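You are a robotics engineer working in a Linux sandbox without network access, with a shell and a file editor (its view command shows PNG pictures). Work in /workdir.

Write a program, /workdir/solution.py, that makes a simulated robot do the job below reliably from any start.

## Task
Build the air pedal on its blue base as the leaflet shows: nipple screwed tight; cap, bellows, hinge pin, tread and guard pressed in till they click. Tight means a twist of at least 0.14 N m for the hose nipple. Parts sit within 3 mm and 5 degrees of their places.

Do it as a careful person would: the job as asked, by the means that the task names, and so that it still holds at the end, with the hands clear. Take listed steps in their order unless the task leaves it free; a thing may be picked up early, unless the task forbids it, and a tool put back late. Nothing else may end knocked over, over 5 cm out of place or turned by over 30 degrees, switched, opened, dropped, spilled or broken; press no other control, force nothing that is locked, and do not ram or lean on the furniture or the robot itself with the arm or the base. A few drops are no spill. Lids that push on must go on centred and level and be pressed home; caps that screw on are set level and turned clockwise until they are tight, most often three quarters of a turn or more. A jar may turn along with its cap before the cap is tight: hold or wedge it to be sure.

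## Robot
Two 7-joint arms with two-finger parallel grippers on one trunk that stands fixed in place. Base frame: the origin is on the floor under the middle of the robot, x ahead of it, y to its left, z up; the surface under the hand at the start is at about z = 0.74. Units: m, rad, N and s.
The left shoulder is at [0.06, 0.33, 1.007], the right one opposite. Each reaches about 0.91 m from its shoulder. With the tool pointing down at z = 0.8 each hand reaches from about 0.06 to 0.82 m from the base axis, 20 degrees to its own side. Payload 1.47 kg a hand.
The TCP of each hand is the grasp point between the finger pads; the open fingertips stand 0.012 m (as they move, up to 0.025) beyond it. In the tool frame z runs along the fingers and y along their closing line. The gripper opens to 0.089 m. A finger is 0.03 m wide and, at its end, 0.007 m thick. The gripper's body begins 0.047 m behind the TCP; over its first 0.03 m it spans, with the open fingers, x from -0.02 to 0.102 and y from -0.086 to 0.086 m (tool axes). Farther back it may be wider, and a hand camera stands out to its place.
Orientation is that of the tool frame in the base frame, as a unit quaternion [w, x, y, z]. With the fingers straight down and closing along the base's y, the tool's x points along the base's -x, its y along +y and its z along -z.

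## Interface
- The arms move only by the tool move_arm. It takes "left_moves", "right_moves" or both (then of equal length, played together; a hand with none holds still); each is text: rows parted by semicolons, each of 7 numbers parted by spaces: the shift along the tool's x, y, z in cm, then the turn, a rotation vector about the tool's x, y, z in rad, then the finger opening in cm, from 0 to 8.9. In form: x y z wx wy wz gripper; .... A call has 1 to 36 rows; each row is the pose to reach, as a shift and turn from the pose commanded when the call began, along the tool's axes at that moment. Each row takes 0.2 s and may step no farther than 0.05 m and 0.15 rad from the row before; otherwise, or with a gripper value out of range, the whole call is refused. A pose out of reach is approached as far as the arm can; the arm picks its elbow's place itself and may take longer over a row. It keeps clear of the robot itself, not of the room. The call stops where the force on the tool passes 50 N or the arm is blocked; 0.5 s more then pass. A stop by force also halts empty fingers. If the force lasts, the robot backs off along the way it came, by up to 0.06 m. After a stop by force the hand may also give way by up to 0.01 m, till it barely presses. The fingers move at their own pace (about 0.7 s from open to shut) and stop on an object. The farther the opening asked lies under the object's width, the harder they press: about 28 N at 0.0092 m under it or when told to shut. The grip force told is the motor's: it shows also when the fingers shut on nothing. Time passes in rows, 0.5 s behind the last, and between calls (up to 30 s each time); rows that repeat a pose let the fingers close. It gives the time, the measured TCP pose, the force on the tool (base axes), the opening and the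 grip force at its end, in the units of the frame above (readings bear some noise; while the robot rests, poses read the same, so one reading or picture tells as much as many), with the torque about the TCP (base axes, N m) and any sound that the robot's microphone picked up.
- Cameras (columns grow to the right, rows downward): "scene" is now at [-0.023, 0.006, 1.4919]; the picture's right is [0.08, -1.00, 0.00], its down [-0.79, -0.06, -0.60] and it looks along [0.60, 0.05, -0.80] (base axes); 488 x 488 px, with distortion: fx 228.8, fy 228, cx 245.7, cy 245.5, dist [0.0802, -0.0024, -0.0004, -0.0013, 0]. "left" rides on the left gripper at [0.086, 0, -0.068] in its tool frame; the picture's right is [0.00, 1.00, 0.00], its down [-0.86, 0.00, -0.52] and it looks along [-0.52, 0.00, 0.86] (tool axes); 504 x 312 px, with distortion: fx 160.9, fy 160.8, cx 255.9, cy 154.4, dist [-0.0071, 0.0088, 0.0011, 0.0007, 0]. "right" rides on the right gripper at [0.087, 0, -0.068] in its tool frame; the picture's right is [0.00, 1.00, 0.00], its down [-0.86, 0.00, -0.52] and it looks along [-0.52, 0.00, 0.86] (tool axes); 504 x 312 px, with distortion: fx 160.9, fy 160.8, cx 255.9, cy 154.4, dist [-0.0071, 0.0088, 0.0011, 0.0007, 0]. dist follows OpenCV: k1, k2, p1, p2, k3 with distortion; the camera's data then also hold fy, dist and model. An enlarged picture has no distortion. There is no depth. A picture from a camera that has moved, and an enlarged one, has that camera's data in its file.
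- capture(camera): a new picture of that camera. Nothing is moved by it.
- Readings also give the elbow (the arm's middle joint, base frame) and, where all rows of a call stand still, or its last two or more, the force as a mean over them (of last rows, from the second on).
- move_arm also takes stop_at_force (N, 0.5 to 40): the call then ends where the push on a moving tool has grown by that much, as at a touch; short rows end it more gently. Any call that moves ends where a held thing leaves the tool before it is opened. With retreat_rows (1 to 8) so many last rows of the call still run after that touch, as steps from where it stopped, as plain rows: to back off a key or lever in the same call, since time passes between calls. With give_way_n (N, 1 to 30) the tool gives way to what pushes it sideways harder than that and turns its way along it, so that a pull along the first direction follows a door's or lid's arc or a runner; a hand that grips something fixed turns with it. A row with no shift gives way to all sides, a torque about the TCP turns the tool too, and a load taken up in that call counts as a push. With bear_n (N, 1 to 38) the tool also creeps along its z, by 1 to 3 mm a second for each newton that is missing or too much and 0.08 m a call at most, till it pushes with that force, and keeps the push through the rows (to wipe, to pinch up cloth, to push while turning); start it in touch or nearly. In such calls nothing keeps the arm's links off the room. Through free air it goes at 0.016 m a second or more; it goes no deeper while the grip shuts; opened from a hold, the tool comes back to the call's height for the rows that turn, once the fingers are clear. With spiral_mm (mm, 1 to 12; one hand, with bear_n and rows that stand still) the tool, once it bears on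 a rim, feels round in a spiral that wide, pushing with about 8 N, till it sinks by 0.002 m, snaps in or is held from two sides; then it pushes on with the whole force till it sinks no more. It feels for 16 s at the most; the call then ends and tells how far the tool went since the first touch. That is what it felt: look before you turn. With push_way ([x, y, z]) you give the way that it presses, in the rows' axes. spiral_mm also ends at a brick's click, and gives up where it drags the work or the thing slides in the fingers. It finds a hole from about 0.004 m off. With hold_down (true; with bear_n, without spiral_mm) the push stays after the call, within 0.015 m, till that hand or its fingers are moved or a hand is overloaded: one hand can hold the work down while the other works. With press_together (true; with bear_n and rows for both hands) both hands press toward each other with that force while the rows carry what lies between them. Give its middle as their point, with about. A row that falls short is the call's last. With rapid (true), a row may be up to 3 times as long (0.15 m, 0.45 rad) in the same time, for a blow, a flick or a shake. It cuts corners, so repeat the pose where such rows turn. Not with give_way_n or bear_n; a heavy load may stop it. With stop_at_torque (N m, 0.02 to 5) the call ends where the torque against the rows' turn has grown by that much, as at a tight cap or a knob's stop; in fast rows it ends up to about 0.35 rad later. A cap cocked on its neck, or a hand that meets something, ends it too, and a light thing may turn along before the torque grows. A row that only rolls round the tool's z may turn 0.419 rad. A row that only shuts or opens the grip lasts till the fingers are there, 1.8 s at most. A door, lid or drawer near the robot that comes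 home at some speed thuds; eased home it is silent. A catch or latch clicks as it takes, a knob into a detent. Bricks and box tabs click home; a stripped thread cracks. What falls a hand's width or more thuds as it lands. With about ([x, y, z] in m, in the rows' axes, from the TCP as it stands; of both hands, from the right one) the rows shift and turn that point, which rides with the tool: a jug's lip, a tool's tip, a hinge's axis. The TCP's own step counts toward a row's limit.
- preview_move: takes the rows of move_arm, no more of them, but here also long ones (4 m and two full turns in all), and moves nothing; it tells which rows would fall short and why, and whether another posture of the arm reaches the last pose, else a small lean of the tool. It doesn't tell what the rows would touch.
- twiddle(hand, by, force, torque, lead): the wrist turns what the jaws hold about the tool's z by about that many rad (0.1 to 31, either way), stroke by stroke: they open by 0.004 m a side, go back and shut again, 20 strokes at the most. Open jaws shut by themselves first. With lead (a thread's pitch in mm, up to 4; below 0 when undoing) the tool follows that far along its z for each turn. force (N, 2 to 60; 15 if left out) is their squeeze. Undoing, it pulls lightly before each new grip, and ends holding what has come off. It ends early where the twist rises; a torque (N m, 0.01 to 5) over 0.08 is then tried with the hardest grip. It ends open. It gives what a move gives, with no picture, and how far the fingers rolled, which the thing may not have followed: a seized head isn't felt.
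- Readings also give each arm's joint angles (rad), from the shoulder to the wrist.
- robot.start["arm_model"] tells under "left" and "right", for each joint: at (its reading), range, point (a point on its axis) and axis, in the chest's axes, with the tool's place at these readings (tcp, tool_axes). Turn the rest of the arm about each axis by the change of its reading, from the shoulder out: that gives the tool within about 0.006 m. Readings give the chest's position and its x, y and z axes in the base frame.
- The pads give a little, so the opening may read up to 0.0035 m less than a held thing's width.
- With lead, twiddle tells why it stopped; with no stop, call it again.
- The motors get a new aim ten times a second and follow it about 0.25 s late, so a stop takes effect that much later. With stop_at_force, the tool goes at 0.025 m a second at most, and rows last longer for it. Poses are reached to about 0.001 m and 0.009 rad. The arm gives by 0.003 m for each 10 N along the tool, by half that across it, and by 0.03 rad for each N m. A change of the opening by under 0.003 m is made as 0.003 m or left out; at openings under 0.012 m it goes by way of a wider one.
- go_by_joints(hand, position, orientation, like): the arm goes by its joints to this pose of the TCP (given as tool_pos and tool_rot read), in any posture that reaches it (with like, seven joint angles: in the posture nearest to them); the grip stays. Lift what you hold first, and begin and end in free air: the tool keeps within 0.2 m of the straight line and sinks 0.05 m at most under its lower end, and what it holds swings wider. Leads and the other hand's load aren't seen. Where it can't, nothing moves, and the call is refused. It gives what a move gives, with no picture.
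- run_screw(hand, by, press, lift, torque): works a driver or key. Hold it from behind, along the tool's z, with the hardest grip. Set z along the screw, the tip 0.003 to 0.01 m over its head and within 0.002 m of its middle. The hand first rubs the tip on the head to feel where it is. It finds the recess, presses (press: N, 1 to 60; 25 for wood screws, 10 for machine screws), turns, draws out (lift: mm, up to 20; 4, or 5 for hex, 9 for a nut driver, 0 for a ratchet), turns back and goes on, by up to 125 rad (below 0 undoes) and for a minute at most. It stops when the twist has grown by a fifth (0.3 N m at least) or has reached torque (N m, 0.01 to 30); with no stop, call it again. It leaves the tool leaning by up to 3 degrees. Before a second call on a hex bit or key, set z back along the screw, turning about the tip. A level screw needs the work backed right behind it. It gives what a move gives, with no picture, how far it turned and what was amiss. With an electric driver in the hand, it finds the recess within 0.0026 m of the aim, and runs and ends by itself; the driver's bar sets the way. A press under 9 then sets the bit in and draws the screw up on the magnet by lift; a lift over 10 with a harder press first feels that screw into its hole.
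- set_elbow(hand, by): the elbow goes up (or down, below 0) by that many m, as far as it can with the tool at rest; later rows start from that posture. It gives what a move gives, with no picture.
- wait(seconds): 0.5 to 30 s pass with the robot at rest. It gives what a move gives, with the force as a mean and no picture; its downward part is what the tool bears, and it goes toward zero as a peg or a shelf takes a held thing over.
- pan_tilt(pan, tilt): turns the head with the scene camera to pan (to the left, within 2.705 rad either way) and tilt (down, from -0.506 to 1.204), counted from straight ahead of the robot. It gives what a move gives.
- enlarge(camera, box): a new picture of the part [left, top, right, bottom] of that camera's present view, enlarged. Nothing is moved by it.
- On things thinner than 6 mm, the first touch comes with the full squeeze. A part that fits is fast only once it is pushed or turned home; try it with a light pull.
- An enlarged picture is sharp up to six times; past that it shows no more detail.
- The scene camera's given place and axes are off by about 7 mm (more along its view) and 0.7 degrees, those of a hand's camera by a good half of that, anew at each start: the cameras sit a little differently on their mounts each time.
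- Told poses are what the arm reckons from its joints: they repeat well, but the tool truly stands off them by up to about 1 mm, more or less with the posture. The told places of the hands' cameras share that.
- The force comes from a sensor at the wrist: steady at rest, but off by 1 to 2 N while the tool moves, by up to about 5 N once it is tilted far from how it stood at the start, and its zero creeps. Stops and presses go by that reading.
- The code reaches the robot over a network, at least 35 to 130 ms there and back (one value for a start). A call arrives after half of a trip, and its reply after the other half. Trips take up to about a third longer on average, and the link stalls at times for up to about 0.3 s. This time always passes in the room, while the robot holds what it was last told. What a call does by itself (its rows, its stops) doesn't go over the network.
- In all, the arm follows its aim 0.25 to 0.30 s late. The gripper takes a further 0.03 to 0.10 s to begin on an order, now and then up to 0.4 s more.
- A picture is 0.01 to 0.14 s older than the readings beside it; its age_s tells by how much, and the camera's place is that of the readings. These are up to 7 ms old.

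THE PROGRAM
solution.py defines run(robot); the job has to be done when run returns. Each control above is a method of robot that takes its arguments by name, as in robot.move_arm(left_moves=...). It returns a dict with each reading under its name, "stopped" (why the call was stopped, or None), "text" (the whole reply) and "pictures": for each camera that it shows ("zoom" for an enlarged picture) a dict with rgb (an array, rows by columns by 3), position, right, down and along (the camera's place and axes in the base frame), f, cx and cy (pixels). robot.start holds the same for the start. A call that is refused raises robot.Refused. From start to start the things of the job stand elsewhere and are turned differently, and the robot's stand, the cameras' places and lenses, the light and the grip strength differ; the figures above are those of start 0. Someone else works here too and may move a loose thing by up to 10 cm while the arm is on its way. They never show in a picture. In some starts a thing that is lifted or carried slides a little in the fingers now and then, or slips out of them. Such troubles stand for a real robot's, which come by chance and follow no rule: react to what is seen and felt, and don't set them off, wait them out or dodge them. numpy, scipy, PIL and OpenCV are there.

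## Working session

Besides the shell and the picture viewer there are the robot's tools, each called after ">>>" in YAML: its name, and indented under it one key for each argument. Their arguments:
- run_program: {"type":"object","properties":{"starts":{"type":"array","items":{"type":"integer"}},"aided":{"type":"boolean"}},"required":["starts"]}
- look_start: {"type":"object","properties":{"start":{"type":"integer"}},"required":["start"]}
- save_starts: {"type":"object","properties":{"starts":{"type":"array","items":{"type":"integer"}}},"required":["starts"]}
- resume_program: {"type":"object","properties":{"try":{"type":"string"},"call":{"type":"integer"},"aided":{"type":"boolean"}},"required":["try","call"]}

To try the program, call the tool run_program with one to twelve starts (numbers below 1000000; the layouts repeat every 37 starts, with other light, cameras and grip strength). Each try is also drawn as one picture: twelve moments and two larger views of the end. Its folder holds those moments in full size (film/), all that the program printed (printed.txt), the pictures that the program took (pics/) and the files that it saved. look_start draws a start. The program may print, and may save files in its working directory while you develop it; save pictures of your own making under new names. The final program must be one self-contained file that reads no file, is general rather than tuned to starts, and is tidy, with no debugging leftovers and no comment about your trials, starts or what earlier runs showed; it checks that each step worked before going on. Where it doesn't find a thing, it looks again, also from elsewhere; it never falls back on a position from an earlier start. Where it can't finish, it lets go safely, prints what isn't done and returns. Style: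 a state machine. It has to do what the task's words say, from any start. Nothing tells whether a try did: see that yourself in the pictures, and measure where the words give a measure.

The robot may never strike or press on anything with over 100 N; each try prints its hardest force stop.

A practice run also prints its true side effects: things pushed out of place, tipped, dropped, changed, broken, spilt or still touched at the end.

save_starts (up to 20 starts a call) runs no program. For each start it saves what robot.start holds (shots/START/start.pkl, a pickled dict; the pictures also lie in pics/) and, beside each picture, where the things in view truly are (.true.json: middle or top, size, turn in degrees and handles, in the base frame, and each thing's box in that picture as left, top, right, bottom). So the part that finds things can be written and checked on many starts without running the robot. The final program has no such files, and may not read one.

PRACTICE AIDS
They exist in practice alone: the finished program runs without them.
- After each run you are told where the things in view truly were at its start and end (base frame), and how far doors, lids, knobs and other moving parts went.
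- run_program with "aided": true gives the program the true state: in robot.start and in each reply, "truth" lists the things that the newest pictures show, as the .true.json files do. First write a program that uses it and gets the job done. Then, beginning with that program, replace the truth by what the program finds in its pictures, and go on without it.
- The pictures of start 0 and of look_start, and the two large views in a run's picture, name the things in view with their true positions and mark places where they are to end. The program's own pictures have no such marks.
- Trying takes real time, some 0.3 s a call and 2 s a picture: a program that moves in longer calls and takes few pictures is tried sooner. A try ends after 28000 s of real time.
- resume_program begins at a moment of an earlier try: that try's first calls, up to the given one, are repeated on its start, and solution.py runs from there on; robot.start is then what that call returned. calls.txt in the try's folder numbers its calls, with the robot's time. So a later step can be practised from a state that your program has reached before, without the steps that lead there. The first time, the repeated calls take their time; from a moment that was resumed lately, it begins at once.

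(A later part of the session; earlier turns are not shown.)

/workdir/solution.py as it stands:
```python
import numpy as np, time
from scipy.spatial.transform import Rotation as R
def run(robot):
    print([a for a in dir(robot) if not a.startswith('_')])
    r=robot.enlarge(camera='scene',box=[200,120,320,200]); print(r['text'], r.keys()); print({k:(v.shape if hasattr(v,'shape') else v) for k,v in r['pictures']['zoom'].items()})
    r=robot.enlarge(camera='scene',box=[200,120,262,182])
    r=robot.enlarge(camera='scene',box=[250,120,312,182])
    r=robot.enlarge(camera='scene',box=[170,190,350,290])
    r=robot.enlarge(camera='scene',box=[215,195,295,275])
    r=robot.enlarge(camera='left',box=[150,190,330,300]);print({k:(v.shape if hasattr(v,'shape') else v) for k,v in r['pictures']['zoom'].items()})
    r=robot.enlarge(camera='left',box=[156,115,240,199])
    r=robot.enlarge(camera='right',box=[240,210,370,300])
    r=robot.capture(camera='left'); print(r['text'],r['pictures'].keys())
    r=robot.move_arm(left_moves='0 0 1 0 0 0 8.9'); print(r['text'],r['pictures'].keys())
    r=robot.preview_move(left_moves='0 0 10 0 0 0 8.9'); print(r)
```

>>> run_program:
  starts: [0]
  aided: true

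```text
start 0: the program ran to its end; ended at 2 s after 11 calls; force stops 0; side effects: none; picture: runs/003_start0/film.png
truly, at the start (base frame, m): return spring middle [0.729, 0.003, 0.755], turned -79.0 degrees; return spring middle [0.673, -0.165, 0.755], turned -70.0 degrees; pedal treadle middle [0.663, 0.154, 0.753], turned 91.0 degrees; hose nipple middle [0.471, -0.1, 0.752], turned -156.0 degrees; dust cap middle [0.429, -0.05, 0.747], turned -69.0 degrees; air bellows middle [0.416, 0.058, 0.755], turned -24.0 degrees; hinge pin middle [0.51, -0.241, 0.757], turned -40.0 degrees; ribbed tread middle [0.389, 0.177, 0.746], turned 147.0 degrees; toe guard middle [0.661, 0.289, 0.765], turned -36.0 degrees; tread rest middle [0.54, 0.235, 0.748], turned -90.0 degrees; pedal base middle [0.594, 0.0, 0.763], turned -90.0 degrees; pedal parts board middle [0.54, -0.23, 0.75], turned -51.0 degrees; shaft cap middle [0.532, 0.464, 0.756], turned -90.0 degrees
truly, at the end (base frame, m): return spring middle [0.729, 0.003, 0.755], turned -79.0 degrees; return spring middle [0.673, -0.165, 0.755], turned -70.0 degrees; pedal treadle middle [0.663, 0.154, 0.753], turned 91.0 degrees; hose nipple middle [0.471, -0.1, 0.752], turned -156.0 degrees; dust cap middle [0.429, -0.05, 0.747], turned -69.0 degrees; air bellows middle [0.416, 0.058, 0.755], turned -24.0 degrees; hinge pin middle [0.51, -0.241, 0.757], turned -40.0 degrees; ribbed tread middle [0.389, 0.177, 0.746], turned 147.0 degrees; toe guard middle [0.661, 0.289, 0.765], turned -36.0 degrees; tread rest middle [0.54, 0.235, 0.748], turned -90.0 degrees; pedal base middle [0.594, 0.0, 0.763], turned -90.0 degrees; pedal parts board middle [0.54, -0.23, 0.75], turned -51.0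 degrees; shaft cap middle [0.532, 0.464, 0.756], turned -90.0 degrees; motor armature middle [0.66, 0.48, 0.854], turned -90.0 degrees
0]
right_ft_torque: [0.0, 0.0, 0.0]
right_opening: 0.0888
right_grasp_force: 0.0
right_joint angles: [1.033, -0.466, -0.379, 2.117, -0.168, 1.463, -2.433]
right_elbow: [0.0321, -0.4162, 1.291]
left joints allow a turn about the tool's z of: [0.349, -5.76]
chest position: [0.0, 0.0, 1.007]
chest axes: [[1.0, 0.0, 0.0], [0.0, 1.0, 0.0], [0.0, 0.0, 1.0]]
head pan, tilt: [0.075, 0.922] dict_keys([])
{'stopped': None, 'text': 'every row is in reach', 'every row is in reach': '', 'truth': [{'name': 'return spring', 'centre': [0.729, 0.003, 0.755], 'size': [0.017, 0.017, 0.03], 'yaw': -79.0, 'tilt': 0, 'foot_top_z': [0.74, 0.77]}, {'name': 'return spring', 'centre': [0.673, -0.165, 0.755], 'size': [0.017, 0.017, 0.03], 'yaw': -70.0, 'tilt': 0, 'foot_top_z': [0.74, 0.77]}, {'name': 'pedal treadle', 'centre': [0.663, 0.154, 0.753], 'size': [0.058, 0.128, 0.026], 'yaw': 91.0, 'tilt': 0, 'foot_top_z': [0.74, 0.766]}, {'name': 'hose nipple', 'centre': [0.471, -0.1, 0.752], 'size': [0.024, 0.024, 0.035], 'yaw': -156.0, 'tilt': 90, 'foot_top_z': [0.74, 0.764]}, {'name': 'dust cap', 'centre': [0.429, -0.05, 0.747], 'size': [0.015, 0.015, 0.019], 'yaw': -69.0, 'tilt': 90, 'foot_top_z': [0.74, 0.755]}, {'name': 'air bellows', 'centre': [0.416, 0.058, 0.755], 'size': [0.044, 0.044, 0.029], 'yaw': -24.0, 'tilt': 0, 'foot_top_z': [0.74, 0.769]}, {'name': 'hinge pin', 'centre': [0.51, -0.241, 0.757], 'size': [0.016, 0.016, 0.094], 'yaw': -40.0, 'tilt': 90, 'foot_top_z': [0.749, 0.765]}, {'name': 'ribbed tread', 'centre': [0.389, 0.177, 0.746], 'size': [0.048, 0.088, 0.013], 'yaw': 147.0, 'tilt': 0, 'foot_top_z': [0.74, 0.753]}, {'name': 'toe guard', 'centre':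 [0.661, 0.289, 0.765], 'size': [0.099, 0.05, 0.095], 'yaw': -36.0, 'tilt': 90, 'foot_top_z': [0.74, 0.79]}, {'name': 'tread rest', 'centre': [0.54, 0.235, 0.748], 'size': [0.068, 0.1, 0.016], 'yaw': -90.0, 'tilt': 0, 'foot_top_z': [0.74, 0.756]}, {'name': 'pedal base', 'centre': [0.594, 0.0, 0.763], 'size': [0.12, 0.198, 0.047], 'yaw': -90.0, 'tilt': 0, 'foot_top_z': [0.74, 0.787]}, {'name': 'pedal parts board', 'centre': [0.54, -0.23, 0.75], 'size': [0.15, 0.11, 0.021], 'yaw': -51.0, 'tilt': 0, 'foot_top_z': [0.74, 0.761]}, {'name': 'shaft cap', 'centre': [0.532, 0.464, 0.756], 'size': [0.017, 0.017, 0.015], 'yaw': -90.0, 'tilt': 0, 'foot_top_z': [0.749, 0.764]}, {'name': 'motor armature', 'centre': [0.66, 0.48, 0.854], 'size': [0.04, 0.04, 0.204], 'yaw': -90.0, 'tilt': 0, 'foot_top_z': [0.752, 0.955]}], 'pictures': {}}
```

```bash
cd /workdir; ls -R runs/003_start0; cat runs/003_start0/printed.txt | cut -c1-600; cat runs/003_start0/calls.txt
```

```text
runs/003_start0:
calls.txt
film
film.png
pics
printed.txt
solution.py

runs/003_start0/film:
00_0s.png
01_0s.png
02_0s.png
03_0s.png
04_0s.png
05_0s.png
06_2s.png
07_2s.png
08_2s.png
09_2s.png
10_2s.png
11_2s.png

runs/003_start0/pics:
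000_left.json
000_left.png
000_right.json
000_right.png
000_scene.json
000_scene.png
001_zoom.json
001_zoom.png
002_zoom.json
002_zoom.png
003_zoom.json
003_zoom.png
004_zoom.json
004_zoom.png
005_zoom.json
005_zoom.png
006_zoom.json
006_zoom.png
007_zoom.json
007_zoom.png
008_zoom.json
008_zoom.png
009_left.json
009_left.png
['Refused', 'start']
4.10 times; it has an f, cx and cy of its own dict_keys(['stopped', 'text', '4.10 times; it has an f, cx and cy of its own', 'truth', 'pictures'])
{'position': (3,), 'right': (3,), 'down': (3,), 'along': (3,), 'f': 938.8, 'cx': 186.0, 'cy': 588.8, 'age_s': 0.092, 'rgb': (488, 488, 3)}
{'position': (3,), 'right': (3,), 'down': (3,), 'along': (3,), 'f': 449.8, 'cx': 296.6, 'cy': -96.6, 'age_s': 0.093, 'rgb': (313, 504, 3)}
taken dict_keys(['left'])
t: 1.5
left_tool_pos: [0.4357, 0.1558, 1.0553]
left_tool_rot: [0.0, -0.001, 1.0, 0.0]
left_contact_force: [0.0, 0.0, -0.4]
left_ft_torque: [-0.01, 0.0, 0.0]
left_opening: 0.0888
left_grasp_force: 0.2
left_joint angles: [0.696, -0.227, -0.234, 2.019, -0.054, 1.344, -2.66]
left_elbow: [0.055, 0.35, 1.304]
right_tool_pos: [0.3621, -0.1482, 1.083]
right_tool_rot: [0.0, -0.001, 1.0, 0.0]
right_contact_force: [0.0, 0.0, 0.0]
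right_ft_torque: [0.0, 0.0, 0.0]
right_opening: 0.0888
right_grasp_force: 0.0
right_joint angles: [1.033, -0.466, -0.379, 2.117, -0.168, 1.463, -2.433]
right_elbow: [0.0321, -0.4162, 1.291]
left joints allow a turn about the tool's z of: [0.349, -5.76]
chest position: [0.0, 0.0, 1.007]
chest axes: [[1.0, 0.0, 0.0], [0.0, 1.0, 0.0], [0.0, 0.0, 1.0]]
head pan, tilt: [0.075, 0.922] dict_keys([])
{'stopped': None, 'text': 'every row is in reach', 'every row is in reach': '', 'truth': [{'name': 'return spring', 'centre': [0.729, 0.003, 0.755], 'size': [0.017, 0.017, 0.03], 'yaw': -79.0, 'tilt': 0, 'foot_top_z': [0.74, 0.77]}, {'name': 'return spring', 'centre': [0.673, -0.165, 0.755], 'size': [0.017, 0.017, 0.03], 'yaw': -70.0, 'tilt': 0, 'foot_top_z': [0.74, 0.77]}, {'name': 'pedal treadle', 'centre': [0.663, 0.154, 0.753], 'size': [0.058, 0.128, 0.026], 'yaw': 91.0, 'tilt': 0, 'foot_top_z': [0.74, 0.766]}, {'name': 'hose nipple', 'centre': [0.471, -0.1, 0.752], 'size': [0.024, 0.024, 
1 0.2 s enlarge
2 0.2 s enlarge
3 0.3 s enlarge
4 0.4 s enlarge
5 0.4 s enlarge
6 0.5 s enlarge
7 0.5 s enlarge
8 0.6 s enlarge
9 0.7 s capture
10 1.5 s move_arm
11 1.5 s preview_move
```

View /workdir/runs/003_start0/pics/001_zoom.png

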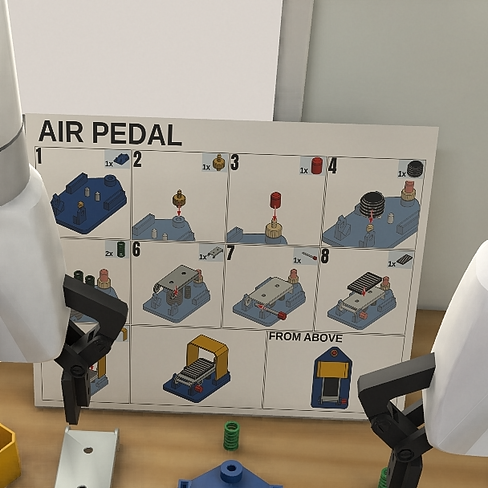

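View /workdir/runs/003_start0/pics/004_zoom.png

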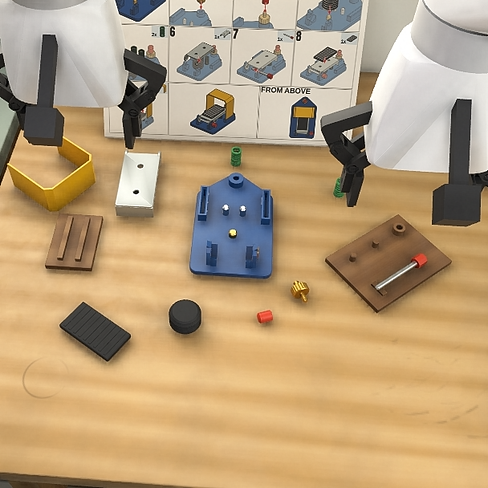

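View /workdir/runs/003_start0/pics/005_zoom.png

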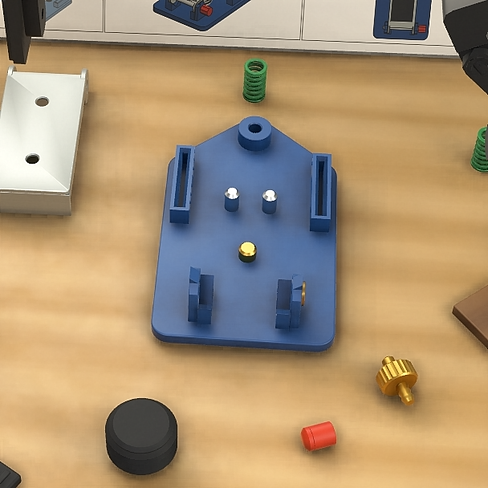

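View /workdir/runs/003_start0/film.png

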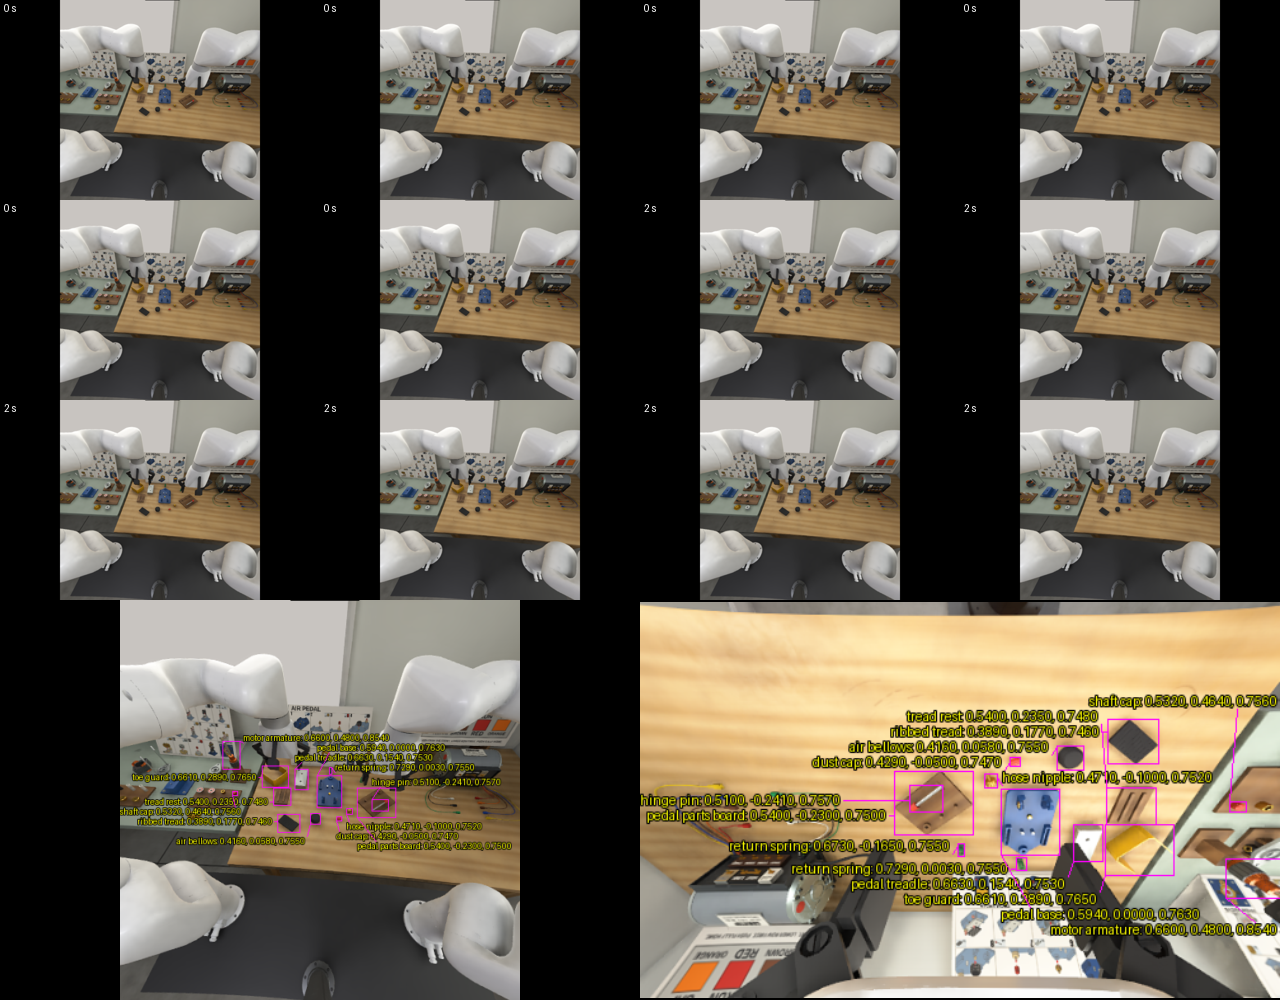

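```bash
cd /workdir; mkdir -p dev; cat > dev/lib0.py <<'E'
import numpy as np, time, pickle, json
import cv2
from scipy.spatial.transform import Rotation as Rot
np.set_printoptions(precision=4, suppress=True, linewidth=160)
DOWN=np.array([[-1.,0,0],[0,1,0],[0,0,-1]])
def Rz(a): return Rot.from_rotvec([0,0,a]).as_matrix()
def Ry(a): return Rot.from_rotvec([0,a,0]).as_matrix()
def Rx(a): return Rot.from_rotvec([a,0,0]).as_matrix()
rad=np.radians
def tool(yaw=0,tilt=0):
    # tilt>0: camera side goes down, fingers point away from camera side
    return Rz(rad(yaw))@Ry(-rad(tilt))@DOWN
CAMP=np.array([0.0865,0,-0.068]); CAMZ=np.array([-0.5169,0,0.8561])
class Bot:
    def __init__(s,robot):
        s.r=robot; s.last=dict(robot.start); s.grip={h:robot.start.get(h+'_opening',0.0888)*100 for h in('left','right')}
    def upd(s,r):
        s.last.update(r); return r
    def pose(s,h):
        q=s.last[h+'_tool_rot']
        return np.array(s.last[h+'_tool_pos']),Rot.from_quat([q[1],q[2],q[3],q[0]]).as_matrix()
    def rows(s,h,p,R,g,step=0.045,astep=0.14,n=None):
        p0,R0=s.pose(h)
        d=R0.T@(np.array(p)-p0); w=Rot.from_matrix(R0.T@R).as_rotvec()
        n=n or max(1,int(np.ceil(max(np.linalg.norm(d)/step,np.linalg.norm(w)/astep))))
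        return [list(d*100*k/n)+list(w*k/n)+[g] for k in range(1,n+1)]
    def send(s,h,rows,**kw):
        t=';'.join(' '.join('%.4f'%v for v in r) for r in rows)
        return s.upd(s.r.move_arm(**{h+'_moves':t},**kw))
    def go(s,h,p,R=None,g=None,step=0.045,**kw):
        if R is None: R=s.pose(h)[1]
        if g is not None: s.grip[h]=g
        for _ in range(3):
            rows=s.rows(h,p,R,s.grip[h],step)
            r=s.send(h,rows[:36],**kw)
            if len(rows)<=36 or r['stopped']: break
        pp,RR=s.pose(h)
        print('go',h,np.array(p),'err',(pp-p)*1000,'ang %.3f'%Rot.from_matrix(RR.T@R).magnitude(),'F',r[h+'_contact_force'],'open',r[h+'_opening'],r['stopped'] or '',extra(r))
        return r
    def setgrip(s,h,g,**kw):
        s.grip[h]=g
        r=s.send(h,[[0,0,0,0,0,0,g]],**kw); print('grip',h,g,r[h+'_opening'],r[h+'_grasp_force'],'F',r[h+'_contact_force'],r['stopped'] or '',extra(r)); return r
    def camat(s,h,c,R,**kw):
        return s.go(h,np.array(c)-R@CAMP,R,**kw)
    def zoomat(s,cam,P,half,pic=None):
        if cam=='scene':
            c=s.r.start['pictures']['scene']; d=np.array(P)-c['position']; x,y,z=d@c['right'],d@c['down'],d@c['along']
            u,v=c['cx']+c['f']*x/z,c['cy']+c['f']*y/z; hw=hh=half; W=H=488
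        else:
            p,R=s.pose(cam); d=R.T@(np.array(P)-p)-CAMP
            x,y,z=d[1],d@np.array([-0.8561,0,-0.5169]),d@CAMZ
            u,v=252+161*x/z,156+161*y/z; hw=half; hh=half*312/504; W,H=504,312
        u=np.clip(u,hw,W-hw); v=np.clip(v,hh,H-hh)
        return s.r.enlarge(camera=cam,box=[int(round(a)) for a in(u-hw,v-hh,u+hw,v+hh)])
def extra(r):
    return ' | '.join(l for l in r['text'].split('\n') if not l.startswith(('t:','left_','right_','chest','head','left joints','right joints')))
def thing(r,name):
    return [t for t in r['truth'] if t['name']==name]
E
cat > dev/mk.sh <<'E'
#!/bin/bash
cat "$@" > /workdir/solution.py
E
chmod +x dev/mk.sh
cat > dev/e1.py <<'E'
def run(robot):
    b=Bot(robot)
    b.go('right',[0.35,-0.35,1.05],tool(0))
    for y in (0.10,-0.08):
        b.camat('left',[0.55,y,1.0],tool(0,30))
        robot.capture(camera='left')
        for z in (0.95,0.87,0.79):
            for yy in (y+0.045,y-0.045):
                b.zoomat('left',[0.83,yy,z],48)
E
dev/mk.sh dev/lib0.py dev/e1.py
```

```text
(no output)
```

>>> run_program:
  starts: [0]

```text
start 0: the program ran to its end; ended at 8 s after 17 calls; force stops 0; side effects: none; picture: runs/004_start0/film.png
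truly, at the start (base frame, m): return spring middle [0.729, 0.003, 0.755], turned -79.0 degrees; return spring middle [0.673, -0.165, 0.755], turned -70.0 degrees; pedal treadle middle [0.663, 0.154, 0.753], turned 91.0 degrees; hose nipple middle [0.471, -0.1, 0.752], turned -156.0 degrees; dust cap middle [0.429, -0.05, 0.747], turned -69.0 degrees; air bellows middle [0.416, 0.058, 0.755], turned -24.0 degrees; hinge pin middle [0.51, -0.241, 0.757], turned -40.0 degrees; ribbed tread middle [0.389, 0.177, 0.746], turned 147.0 degrees; toe guard middle [0.661, 0.289, 0.765], turned -36.0 degrees; tread rest middle [0.54, 0.235, 0.748], turned -90.0 degrees; pedal base middle [0.594, 0.0, 0.763], turned -90.0 degrees; pedal parts board middle [0.54, -0.23, 0.75], turned -51.0 degrees; shaft cap middle [0.532, 0.464, 0.756], turned -90.0 degrees
truly, at the end (base frame, m): return spring middle [0.729, 0.003, 0.755], turned -79.0 degrees; return spring middle [0.673, -0.165, 0.755], turned -70.0 degrees; pedal treadle middle [0.663, 0.154, 0.753], turned 91.0 degrees; hose nipple middle [0.471, -0.1, 0.752], turned -156.0 degrees; dust cap middle [0.429, -0.05, 0.747], turned -69.0 degrees; air bellows middle [0.416, 0.058, 0.755], turned -24.0 degrees; hinge pin middle [0.51, -0.241, 0.757], turned -40.0 degrees; ribbed tread middle [0.389, 0.177, 0.746], turned 147.0 degrees; toe guard middle [0.661, 0.289, 0.765], turned -36.0 degrees; pedal base middle [0.594, 0.0, 0.763], turned -90.0 degrees; leaflet middle [0.871, 0.022, 0.873], turned -89.0 degrees; pedal parts board middle [0.54, -0.23, 0.75], turned -51.0 degrees; green motor wire middle [0.576, -0.509, 0.748]; bench motor cord middle [0.751, -0.409, 0.753]; tread rest middle [0.54, 0.235, 0.748],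 turned -90.0 degrees; green spade terminal middle [0.509, -0.586, 0.743], turned -180.0 degrees
go right [ 0.35 -0.35  1.05] err [ 0.1  0.2 -0.8] ang 0.002 F [0.0, 0.5, 0.2] open 0.0888  
go left [0.6589 0.1    0.9844] err [-0.1112  0.     -0.3603] ang 0.005 F [0.2, 1.2, 0.2] open 0.0888  
go left [ 0.6589 -0.08    0.9844] err [0.5888 0.9    0.6397] ang 0.003 F [-0.3, 1.5, 0.6] open 0.0888
```

```bash
cd /workdir; cat > dev/mont.py <<'E'
import sys,glob,cv2,numpy as np
# usage: mont.py out cols scale [r] files...
out=sys.argv[1]; cols=int(sys.argv[2]); sc=float(sys.argv[3]); fs=sys.argv[4:]
rot=fs[0]=='r'
if rot: fs=fs[1:]
ims=[]
for f in fs:
    im=cv2.imread(f)
    if rot and im.shape[0]!=im.shape[1]: im=im[::-1,::-1].copy()
    im=cv2.resize(im,None,fx=sc,fy=sc,interpolation=cv2.INTER_CUBIC if sc>1 else cv2.INTER_AREA)
    cv2.putText(im,f.split('/')[-1][:-4],(3,12),0,0.4,(255,0,255),1); ims.append(im)
H=max(i.shape[0] for i in ims); W=max(i.shape[1] for i in ims)
n=(len(ims)+cols-1)//cols
M=np.zeros((n*H,cols*W,3),np.uint8)
for k,i in enumerate(ims): M[k//cols*H:k//cols*H+i.shape[0],k%cols*W:k%cols*W+i.shape[1]]=i
cv2.imwrite(out,M)
E
ls runs/004_start0/pics/*.png; python3 dev/mont.py /tmp/m.png 3 1 r runs/004_start0/pics/00[1-9]*.png runs/004_start0/pics/01*.png
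```

```text
runs/004_start0/pics/000_left.png
runs/004_start0/pics/000_right.png
runs/004_start0/pics/000_scene.png
runs/004_start0/pics/003_left.png
runs/004_start0/pics/004_zoom.png
runs/004_start0/pics/005_zoom.png
runs/004_start0/pics/006_zoom.png
runs/004_start0/pics/007_zoom.png
runs/004_start0/pics/008_zoom.png
runs/004_start0/pics/009_zoom.png
runs/004_start0/pics/012_left.png
runs/004_start0/pics/013_zoom.png
runs/004_start0/pics/014_zoom.png
runs/004_start0/pics/015_zoom.png
runs/004_start0/pics/016_zoom.png
runs/004_start0/pics/017_zoom.png
runs/004_start0/pics/018_zoom.png
```

View /tmp/m.png

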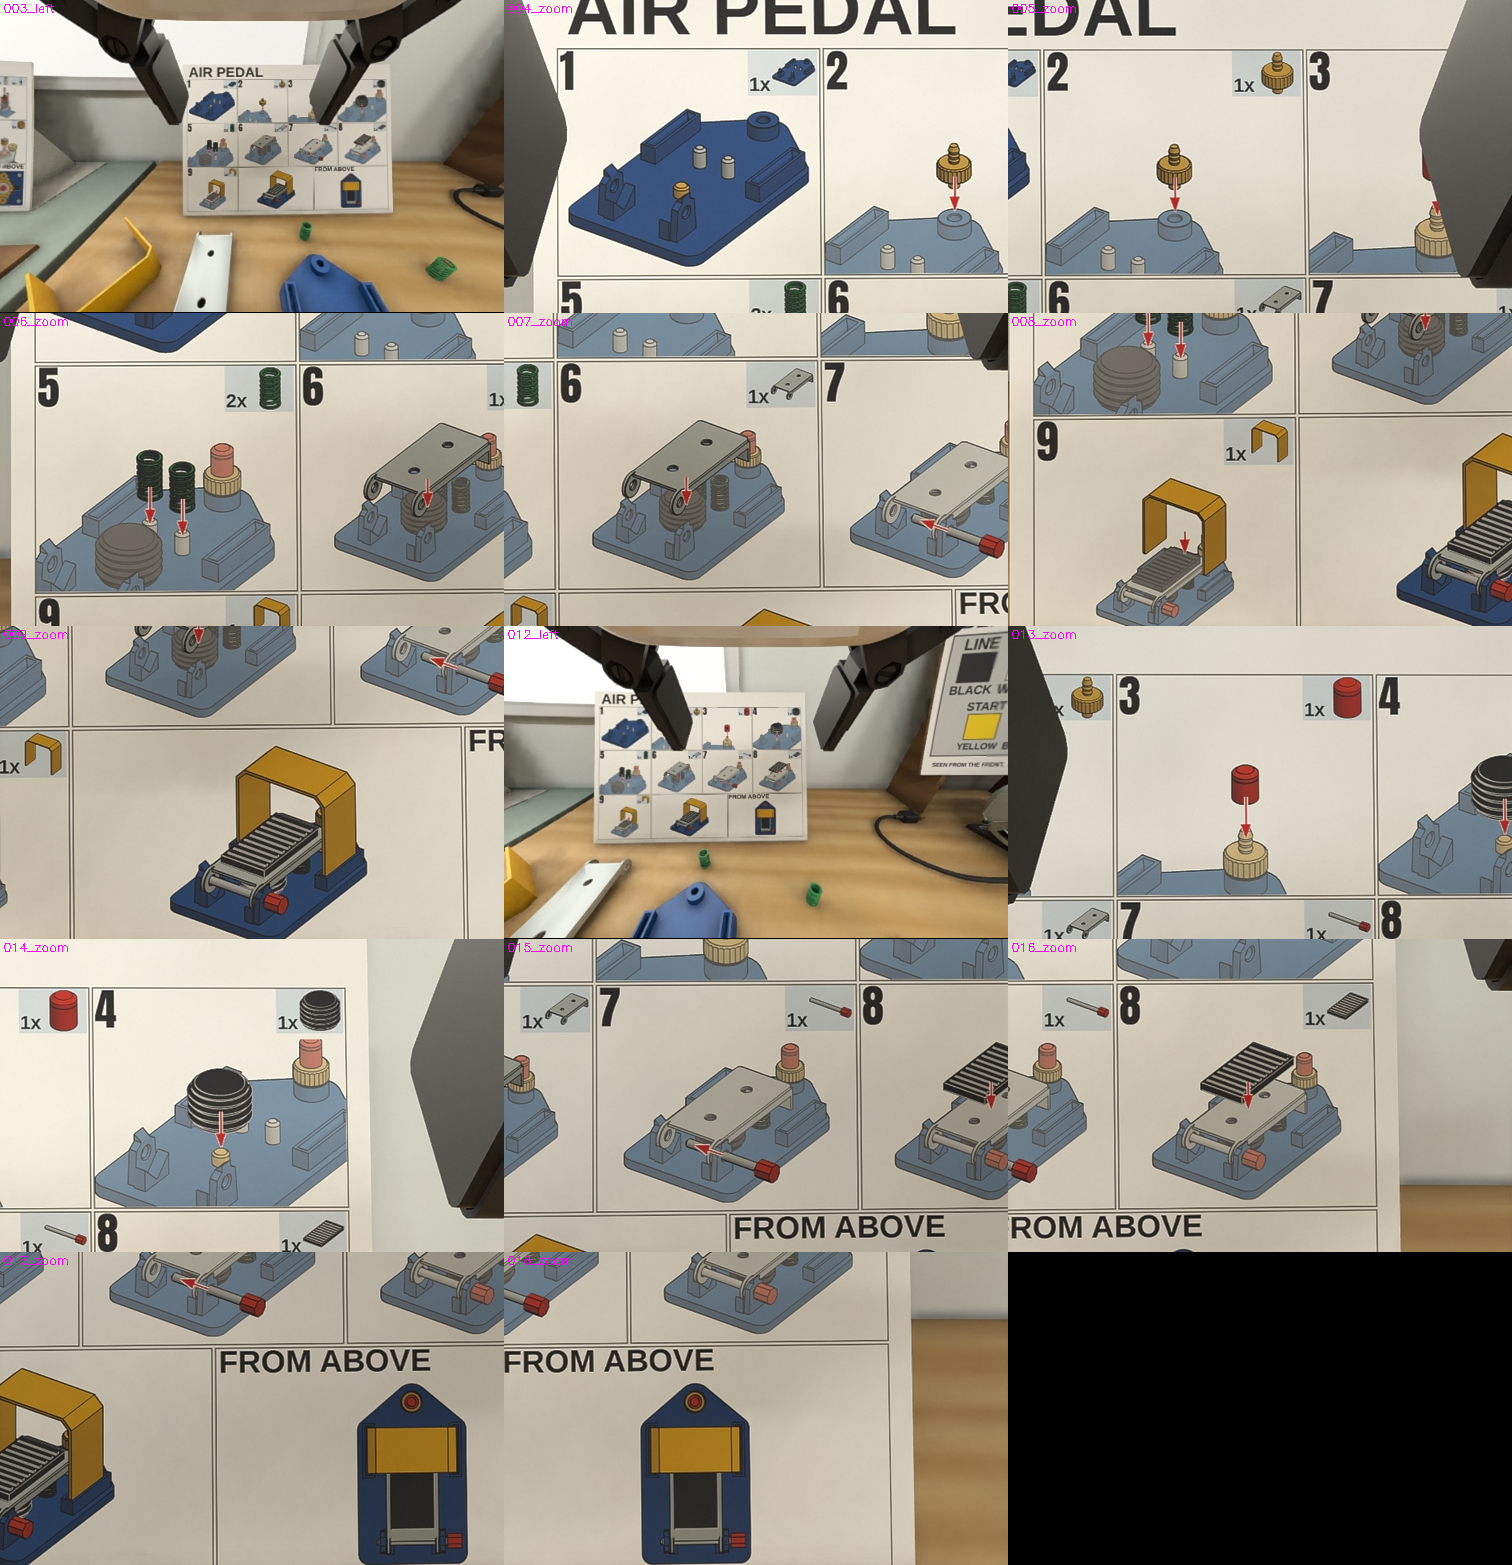

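```bash
cd /workdir; cat > dev/e2.py <<'E'
def look(b,h,P,yaw,elev,dist,halves,tilt=None):
    # camera sees P from azimuth yaw (looking along yaw), at elevation elev
    d=Rz(rad(yaw))@np.array([np.cos(rad(elev)),0,-np.sin(rad(elev))])
    if tilt is None: tilt=max(0,90-elev-45)
    b.camat(h,np.array(P)-dist*d,tool(yaw,tilt))
    for hf in halves: b.zoomat(h,P,hf)
def run(robot):
    b=Bot(robot)
    b.go('left',[0.35,0.35,1.05],tool(0))
    B=np.array([0.594,0,0.76])
    look(b,'right',B,90,90,0.22,[84])
    for P in ([0.535,0,0.76],[0.6,0,0.76],[0.66,0,0.76]): b.zoomat('right',P,50)
    look(b,'right',[0.53,0,0.77],90,35,0.24,[42])
    b.zoomat('right',[0.6,0,0.765],42);b.zoomat('right',[0.66,0,0.765],42)
    b.go('right',[0.5,-0.1,1.0],tool(45))
    look(b,'right',[0.53,0,0.77],0,35,0.24,[42])
    b.zoomat('right',[0.63,0,0.765],42)
    look(b,'right',[0.471,-0.1,0.752],0,85,0.15,[42])
    look(b,'right',[0.429,-0.05,0.747],0,85,0.15,[42])
    look(b,'right',[0.429,-0.05,0.747],20,40,0.2,[42])
    look(b,'right',[0.416,0.058,0.755],20,40,0.2,[42])
    look(b,'right',[0.51,-0.241,0.757],50,85,0.17,[60])
    look(b,'right',[0.53,-0.235,0.757],50,40,0.22,[60])
E
dev/mk.sh dev/lib0.py dev/e2.py
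```

```text
(no output)
```

>>> run_program:
  starts: [0]

```text
start 0: the program ran to its end; ended at 20 s after 26 calls; force stops 0; side effects: none; picture: runs/005_start0/film.png
truly, at the start (base frame, m): return spring middle [0.729, 0.003, 0.755], turned -79.0 degrees; return spring middle [0.673, -0.165, 0.755], turned -70.0 degrees; pedal treadle middle [0.663, 0.154, 0.753], turned 91.0 degrees; hose nipple middle [0.471, -0.1, 0.752], turned -156.0 degrees; dust cap middle [0.429, -0.05, 0.747], turned -69.0 degrees; air bellows middle [0.416, 0.058, 0.755], turned -24.0 degrees; hinge pin middle [0.51, -0.241, 0.757], turned -40.0 degrees; ribbed tread middle [0.389, 0.177, 0.746], turned 147.0 degrees; toe guard middle [0.661, 0.289, 0.765], turned -36.0 degrees; tread rest middle [0.54, 0.235, 0.748], turned -90.0 degrees; pedal base middle [0.594, 0.0, 0.763], turned -90.0 degrees; pedal parts board middle [0.54, -0.23, 0.75], turned -51.0 degrees; shaft cap middle [0.532, 0.464, 0.756], turned -90.0 degrees
truly, at the end (base frame, m): return spring middle [0.729, 0.003, 0.755], turned -79.0 degrees; return spring middle [0.673, -0.165, 0.755], turned -70.0 degrees; pedal treadle middle [0.663, 0.154, 0.753], turned 91.0 degrees; hose nipple middle [0.471, -0.1, 0.752], turned -156.0 degrees; dust cap middle [0.429, -0.05, 0.747], turned -69.0 degrees; air bellows middle [0.416, 0.058, 0.755], turned -24.0 degrees; hinge pin middle [0.51, -0.241, 0.757], turned -40.0 degrees; ribbed tread middle [0.389, 0.177, 0.746], turned 147.0 degrees; toe guard middle [0.661, 0.289, 0.765], turned -36.0 degrees; pedal parts board middle [0.54, -0.23, 0.75], turned -51.0 degrees; green motor wire middle [0.576, -0.509, 0.748]; black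 motor wire middle [0.598, -0.525, 0.75]; white motor wire middle [0.619, -0.54, 0.753]; bench motor cord middle [0.751, -0.409, 0.753]; green spade terminal middle [0.509, -0.586, 0.743], turned -180.0 degrees; black spade terminal middle [0.549, -0.586, 0.743], turned -180.0 degrees
go left [0.35 0.35 1.05] err [-0.9  0.1 -0.1] ang 0.003 F [0.2, -0.5, 0.1] open 0.0888  
go right [0.594  0.0865 0.912 ] err [-54.3 -57.2  40.5] ang 0.375 F [0.3, 0.4, 0.0] open 0.0888  right hand out of reach, approached as far as the arm can: row 10 (row 10: joint 7 at its end (1 is at the shoulder); short by 0.026 m and 0.122 rad)
go right [ 0.53   -0.0996  0.8557] err [ 10.     125.7025  93.688 ] ang 0.415 F [0.0, 0.1, 0.1] open 0.0888  right hand out of reach, approached as far as the arm can: row 1 (row 1: joint 7 at its end (1 is at the shoulder); short by 0.037 m and 0.105 rad)
go right [ 0.5 -0.1  1. ] err [-0.1  0.4 -0.4] ang 0.012 F [0.0, -0.5, 0.0] open 0.0888  
go right [0.4304 0.     0.8557] err [-0.6975 -1.2    -0.112 ] ang 0.012 F [0.0, 0.0, 0.5] open 0.0888  
go right [ 0.5444 -0.1     0.8334] err [ 0.8734  1.2    -1.5292] ang 0.010 F [-0.2, 0.4, 0.3] open 0.0888  
go right [ 0.5024 -0.05    0.8284] err [0.5734 0.1    0.4708] ang 0.003 F [0.1, 0.1, 0.4] open 0.0888  
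go right [ 0.3716 -0.0709  0.8154] err [-0.774   0.3013  0.1447] ang 0.002 F [0.5, 0.5, 0.5] open 0.0888  
go right [0.3586 0.0371 0.8234] err [0.226  1.1013 0.4447] ang 0.004 F [0.3, 0.3, 0.4] open 0.0888  
go right [ 0.5561 -0.1861  0.8584] err [-0.1773 -0.3128 -0.7531] ang 0.003 F [0.4, -0.1, 0.2] open 0.0888  
go right [ 0.4809 -0.2936  0.8382] err [-0.4702  0.2506 -0.411 ] ang 0.002 F [0.0, -0.1, 0.0] open 0.0888
```

```bash
cd /workdir; d=$(ls -d runs/*|tail -1); python3 dev/mont.py /tmp/m.png 3 1 r $d/pics/*zoom.png
```

```text
(no output)
```

View /tmp/m.png

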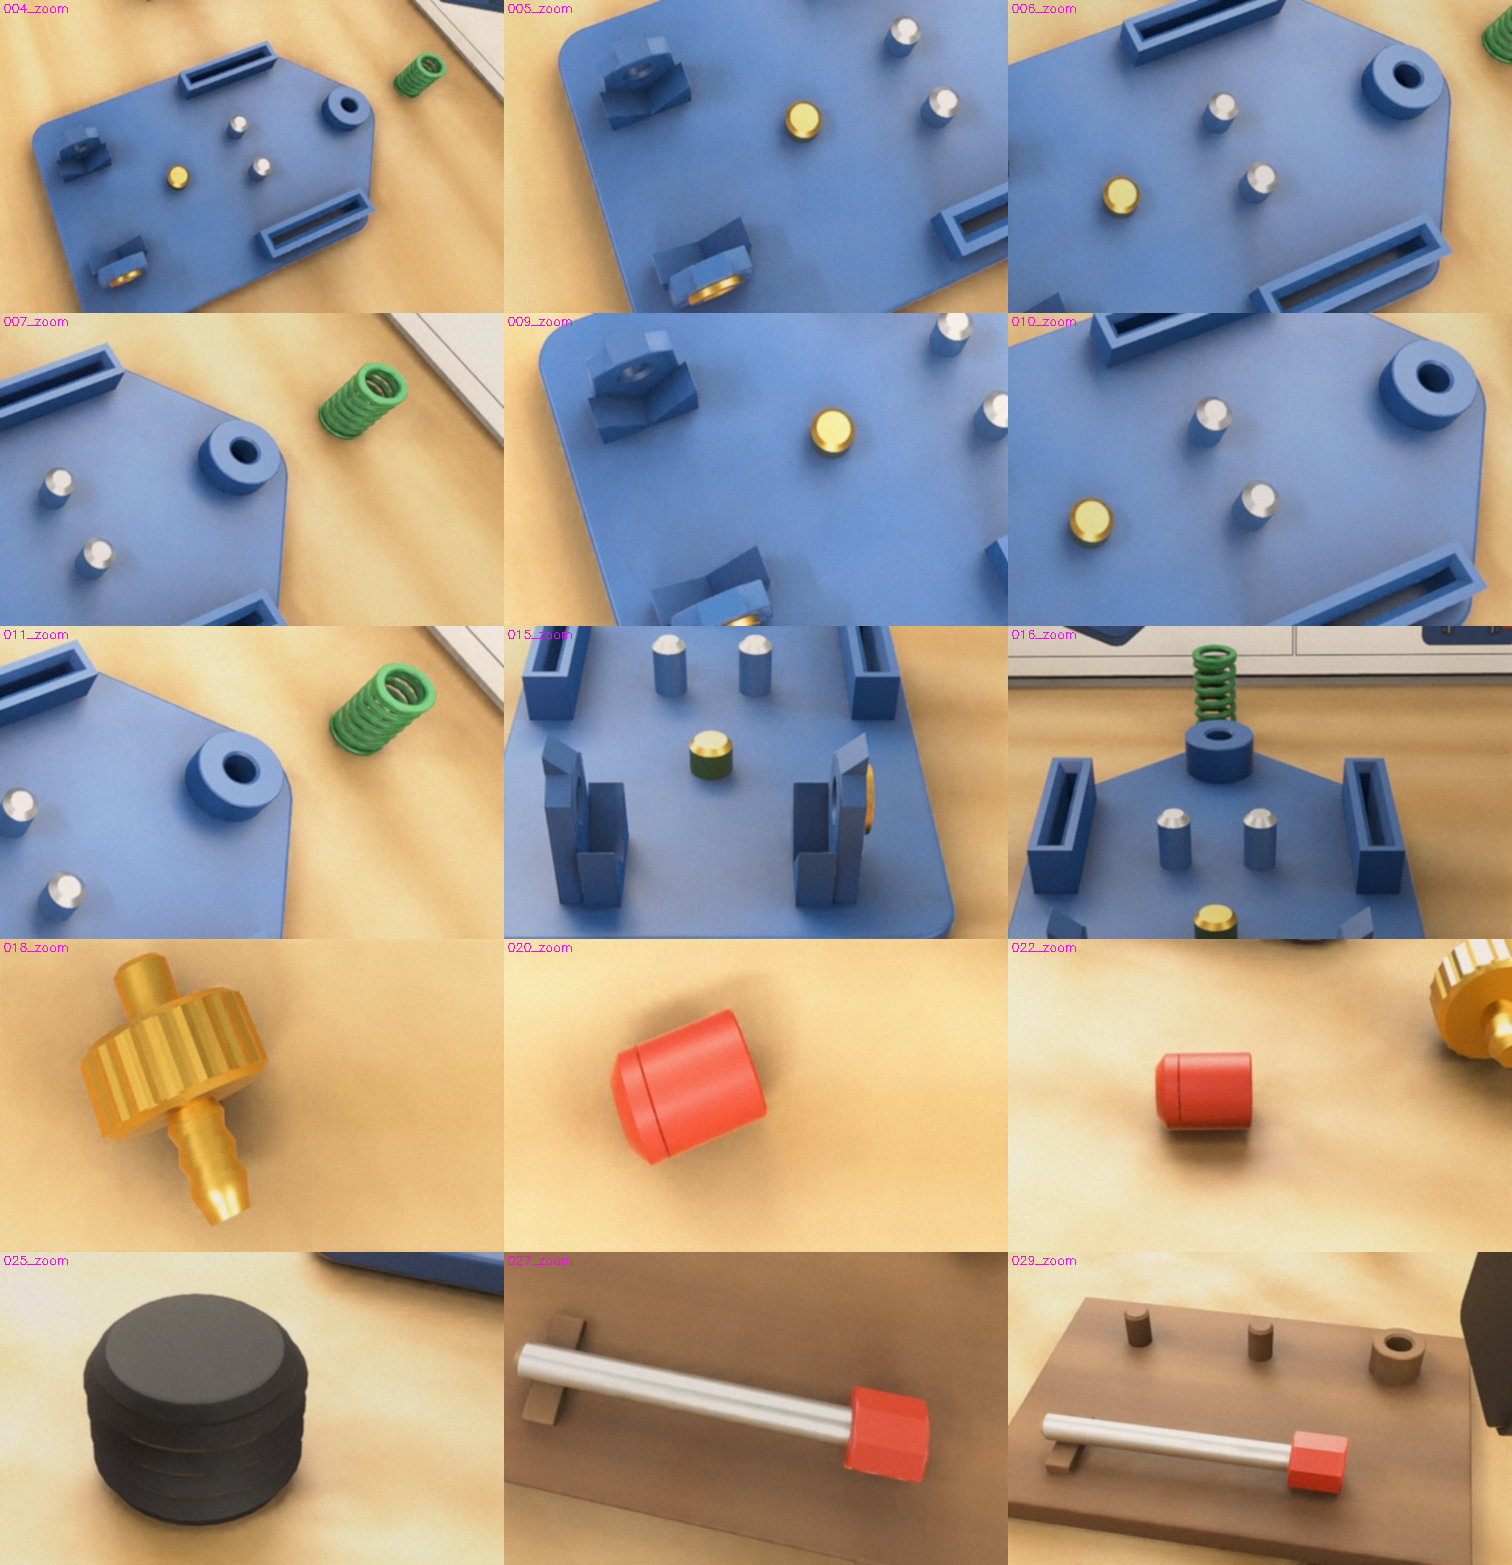

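```bash
cd /workdir; cat > dev/look.py <<'E'
def look(b,h,P,yaw,elev,dist,halves,tilt=None):
    d=Rz(rad(yaw))@np.array([np.cos(rad(elev)),0,-np.sin(rad(elev))])
    if tilt is None: tilt=max(0,90-elev-45)
    b.camat(h,np.array(P)-dist*d,tool(yaw,tilt))
    for hf in halves: b.zoomat(h,P,hf)
E
cat > dev/e3.py <<'E'
def run(robot):
    b=Bot(robot)
    b.go('right',[0.35,-0.35,1.05],tool(0))
    look(b,'left',[0.389,0.177,0.746],20,85,0.2,[60])
    look(b,'left',[0.389,0.177,0.746],60,30,0.25,[42])
    look(b,'left',[0.54,0.235,0.748],60,40,0.25,[50])
    b.go('left',[0.55,0.2,0.95],tool(90))
    look(b,'left',[0.663,0.154,0.753],90,85,0.2,[70])
    look(b,'left',[0.663,0.154,0.753],90,35,0.3,[42])
    b.zoomat('left',[0.661,0.289,0.765],42)
    look(b,'left',[0.661,0.289,0.765],90,85,0.25,[70])
    look(b,'left',[0.53,0,0.77],90,35,0.25,[42])
    b.zoomat('left',[0.63,0,0.77],42)
    b.go('left',[0.6,0.1,0.95],tool(150))
    look(b,'left',[0.70,0.154,0.753],160,50,0.2,[50])
    b.go('left',[0.45,0.2,1.0],tool(90))
    b.go('left',[0.5,0.1,0.95],tool(0))
    # gripper seen from the other hand
    b.go('left',[0.45,0.12,0.93],tool(0))
    b.go('right',[0.45,-0.3,1.0],tool(-90))
    b.go('right',[0.45,-0.2,1.05],Rz(rad(-180))@tool(-90,-0))
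    robot.capture(camera='right')
    b.go('right',[0.45,-0.2,1.05],tool(-270,20))
    robot.capture(camera='right')
    b.zoomat('right',[0.45,0.12,1.0],100)
    b.setgrip('left',0)
    b.zoomat('right',[0.45,0.12,1.0],100)
    b.go('left',[0.45,0.12,0.93],tool(90))
    b.zoomat('right',[0.45,0.12,1.0],100)
    b.setgrip('left',8.9)
    b.zoomat('right',[0.45,0.12,1.0],100)
E
dev/mk.sh dev/lib0.py dev/look.py dev/e3.py
```

```text
(no output)
```

>>> run_program:
  starts: [0]

```text
start 0: the program ran to its end; ended at 46 s after 36 calls; force stops 0; side effects: none; picture: runs/006_start0/film.png
truly, at the start (base frame, m): return spring middle [0.729, 0.003, 0.755], turned -79.0 degrees; return spring middle [0.673, -0.165, 0.755], turned -70.0 degrees; pedal treadle middle [0.663, 0.154, 0.753], turned 91.0 degrees; hose nipple middle [0.471, -0.1, 0.752], turned -156.0 degrees; dust cap middle [0.429, -0.05, 0.747], turned -69.0 degrees; air bellows middle [0.416, 0.058, 0.755], turned -24.0 degrees; hinge pin middle [0.51, -0.241, 0.757], turned -40.0 degrees; ribbed tread middle [0.389, 0.177, 0.746], turned 147.0 degrees; toe guard middle [0.661, 0.289, 0.765], turned -36.0 degrees; tread rest middle [0.54, 0.235, 0.748], turned -90.0 degrees; pedal base middle [0.594, 0.0, 0.763], turned -90.0 degrees; pedal parts board middle [0.54, -0.23, 0.75], turned -51.0 degrees; shaft cap middle [0.532, 0.464, 0.756], turned -90.0 degrees
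truly, at the end (base frame, m): return spring middle [0.729, 0.003, 0.755], turned -79.0 degrees; return spring middle [0.673, -0.165, 0.755], turned -70.0 degrees; pedal treadle middle [0.663, 0.154, 0.753], turned 91.0 degrees; hose nipple middle [0.471, -0.1, 0.752], turned -156.0 degrees; dust cap middle [0.429, -0.05, 0.747], turned -69.0 degrees; air bellows middle [0.416, 0.058, 0.755], turned -24.0 degrees; hinge pin middle [0.51, -0.241, 0.757], turned -40.0 degrees; ribbed tread middle [0.389, 0.177, 0.746], turned 147.0 degrees; toe guard middle [0.661, 0.289, 0.765], turned -36.0 degrees; tread rest middle [0.54, 0.235, 0.748], turned -90.0 degrees; pedal base middle [0.594, 0.0, 0.763], turned -90.0 degrees; pedal parts board middle [0.54, -0.23, 0.75], turned -51.0 degrees; shaft cap middle [0.532, 0.464, 0.756], turned -90.0 degrees; motor armature middle [0.66, 0.48, 0.854], turned -90.0 degrees; belt pulley middle [0.403, 0.505, 0.749], turned -90.0 degrees; leaflet middle [0.871, 0.022, 0.873], turned -89.0 degrees
go right [ 0.35 -0.35  1.05] err [ 0.1 -0.1 -0.1] ang 0.002 F [0.1, 0.3, 0.2] open 0.0888  
go left [0.4539 0.2006 0.8772] err [ 0.0965 -0.2229 -0.1389] ang 0.006 F [0.0, -0.1, 0.2] open 0.0888  
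go left [0.3313 0.0771 0.8277] err [-0.023  -0.5004 -0.2049] ang 0.008 F [-0.4, 0.1, -0.3] open 0.0888  
go left [0.4903 0.1489 0.8485] err [ 1.0068  0.4948 -0.7946] ang 0.004 F [0.2, -0.4, 0.1] open 0.0888  
go left [0.55 0.2  0.95] err [-1.3 -0.9  1.3] ang 0.002 F [0.0, -0.1, 0.4] open 0.0888  
go left [0.663  0.2231 0.8842] err [0.4    1.5311 0.2611] ang 0.002 F [-0.5, -0.6, 0.5] open 0.0888  
go left [0.663  0.0052 0.8731] err [ 0.5     0.1517 -1.3266] ang 0.007 F [-0.2, -0.3, 0.2] open 0.0888  
go left [0.661  0.3537 0.946 ] err [-1.3    -1.1111 -0.1487] ang 0.008 F [0.0, -0.6, 0.1] open 0.0888  
go left [ 0.53   -0.1078  0.8614] err [ 1.5    -0.4059 -1.9477] ang 0.006 F [-0.5, 0.1, 0.2] open 0.0888  
go left [0.6  0.1  0.95] err [ 0.2  1.4 -0.5] ang 0.007 F [0.5, 0.0, 0.4] open 0.0888  
go left [0.7395 0.1396 0.8382] err [ 0.0789 -0.6155  1.2911] ang 0.004 F [-0.2, 0.0, -0.5] open 0.0888  
go left [0.45 0.2  1.  ] err [-0.1 -0.4 -0.7] ang 0.008 F [-0.4, -0.1, -0.4] open 0.0888  
go left [0.5  0.1  0.95] err [0.6 0.4 0. ] ang 0.007 F [-0.4, -0.2, -0.2] open 0.0888  
go left [0.45 0.12 0.93] err [ 0.2 -0.2  0.2] ang 0.003 F [0.2, -0.5, -0.2] open 0.0888  
go right [ 0.45 -0.3   1.  ] err [ 0.5 -0.2  0. ] ang 0.007 F [0.4, 0.2, 0.7] open 0.0888  
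go right [ 0.45 -0.2   1.05] err [-1.1 -0.8 -0.7] ang 0.003 F [0.1, 0.1, 0.0] open 0.0888  
go right [ 0.45 -0.2   1.05] err [ 0.1 -0.2  1.1] ang 0.008 F [0.1, 0.3, 0.4] open 0.0888  
grip left 0 0.0 20.5 F [0.0, -0.1, 0.2]  
go left [0.45 0.12 0.93] err [-1.   0.3 -0.1] ang 0.004 F [-0.3, -0.1, -0.2] open 0.0  
grip left 8.9 0.0888 0.1 F [-0.2, -0.3, -0.2]
```

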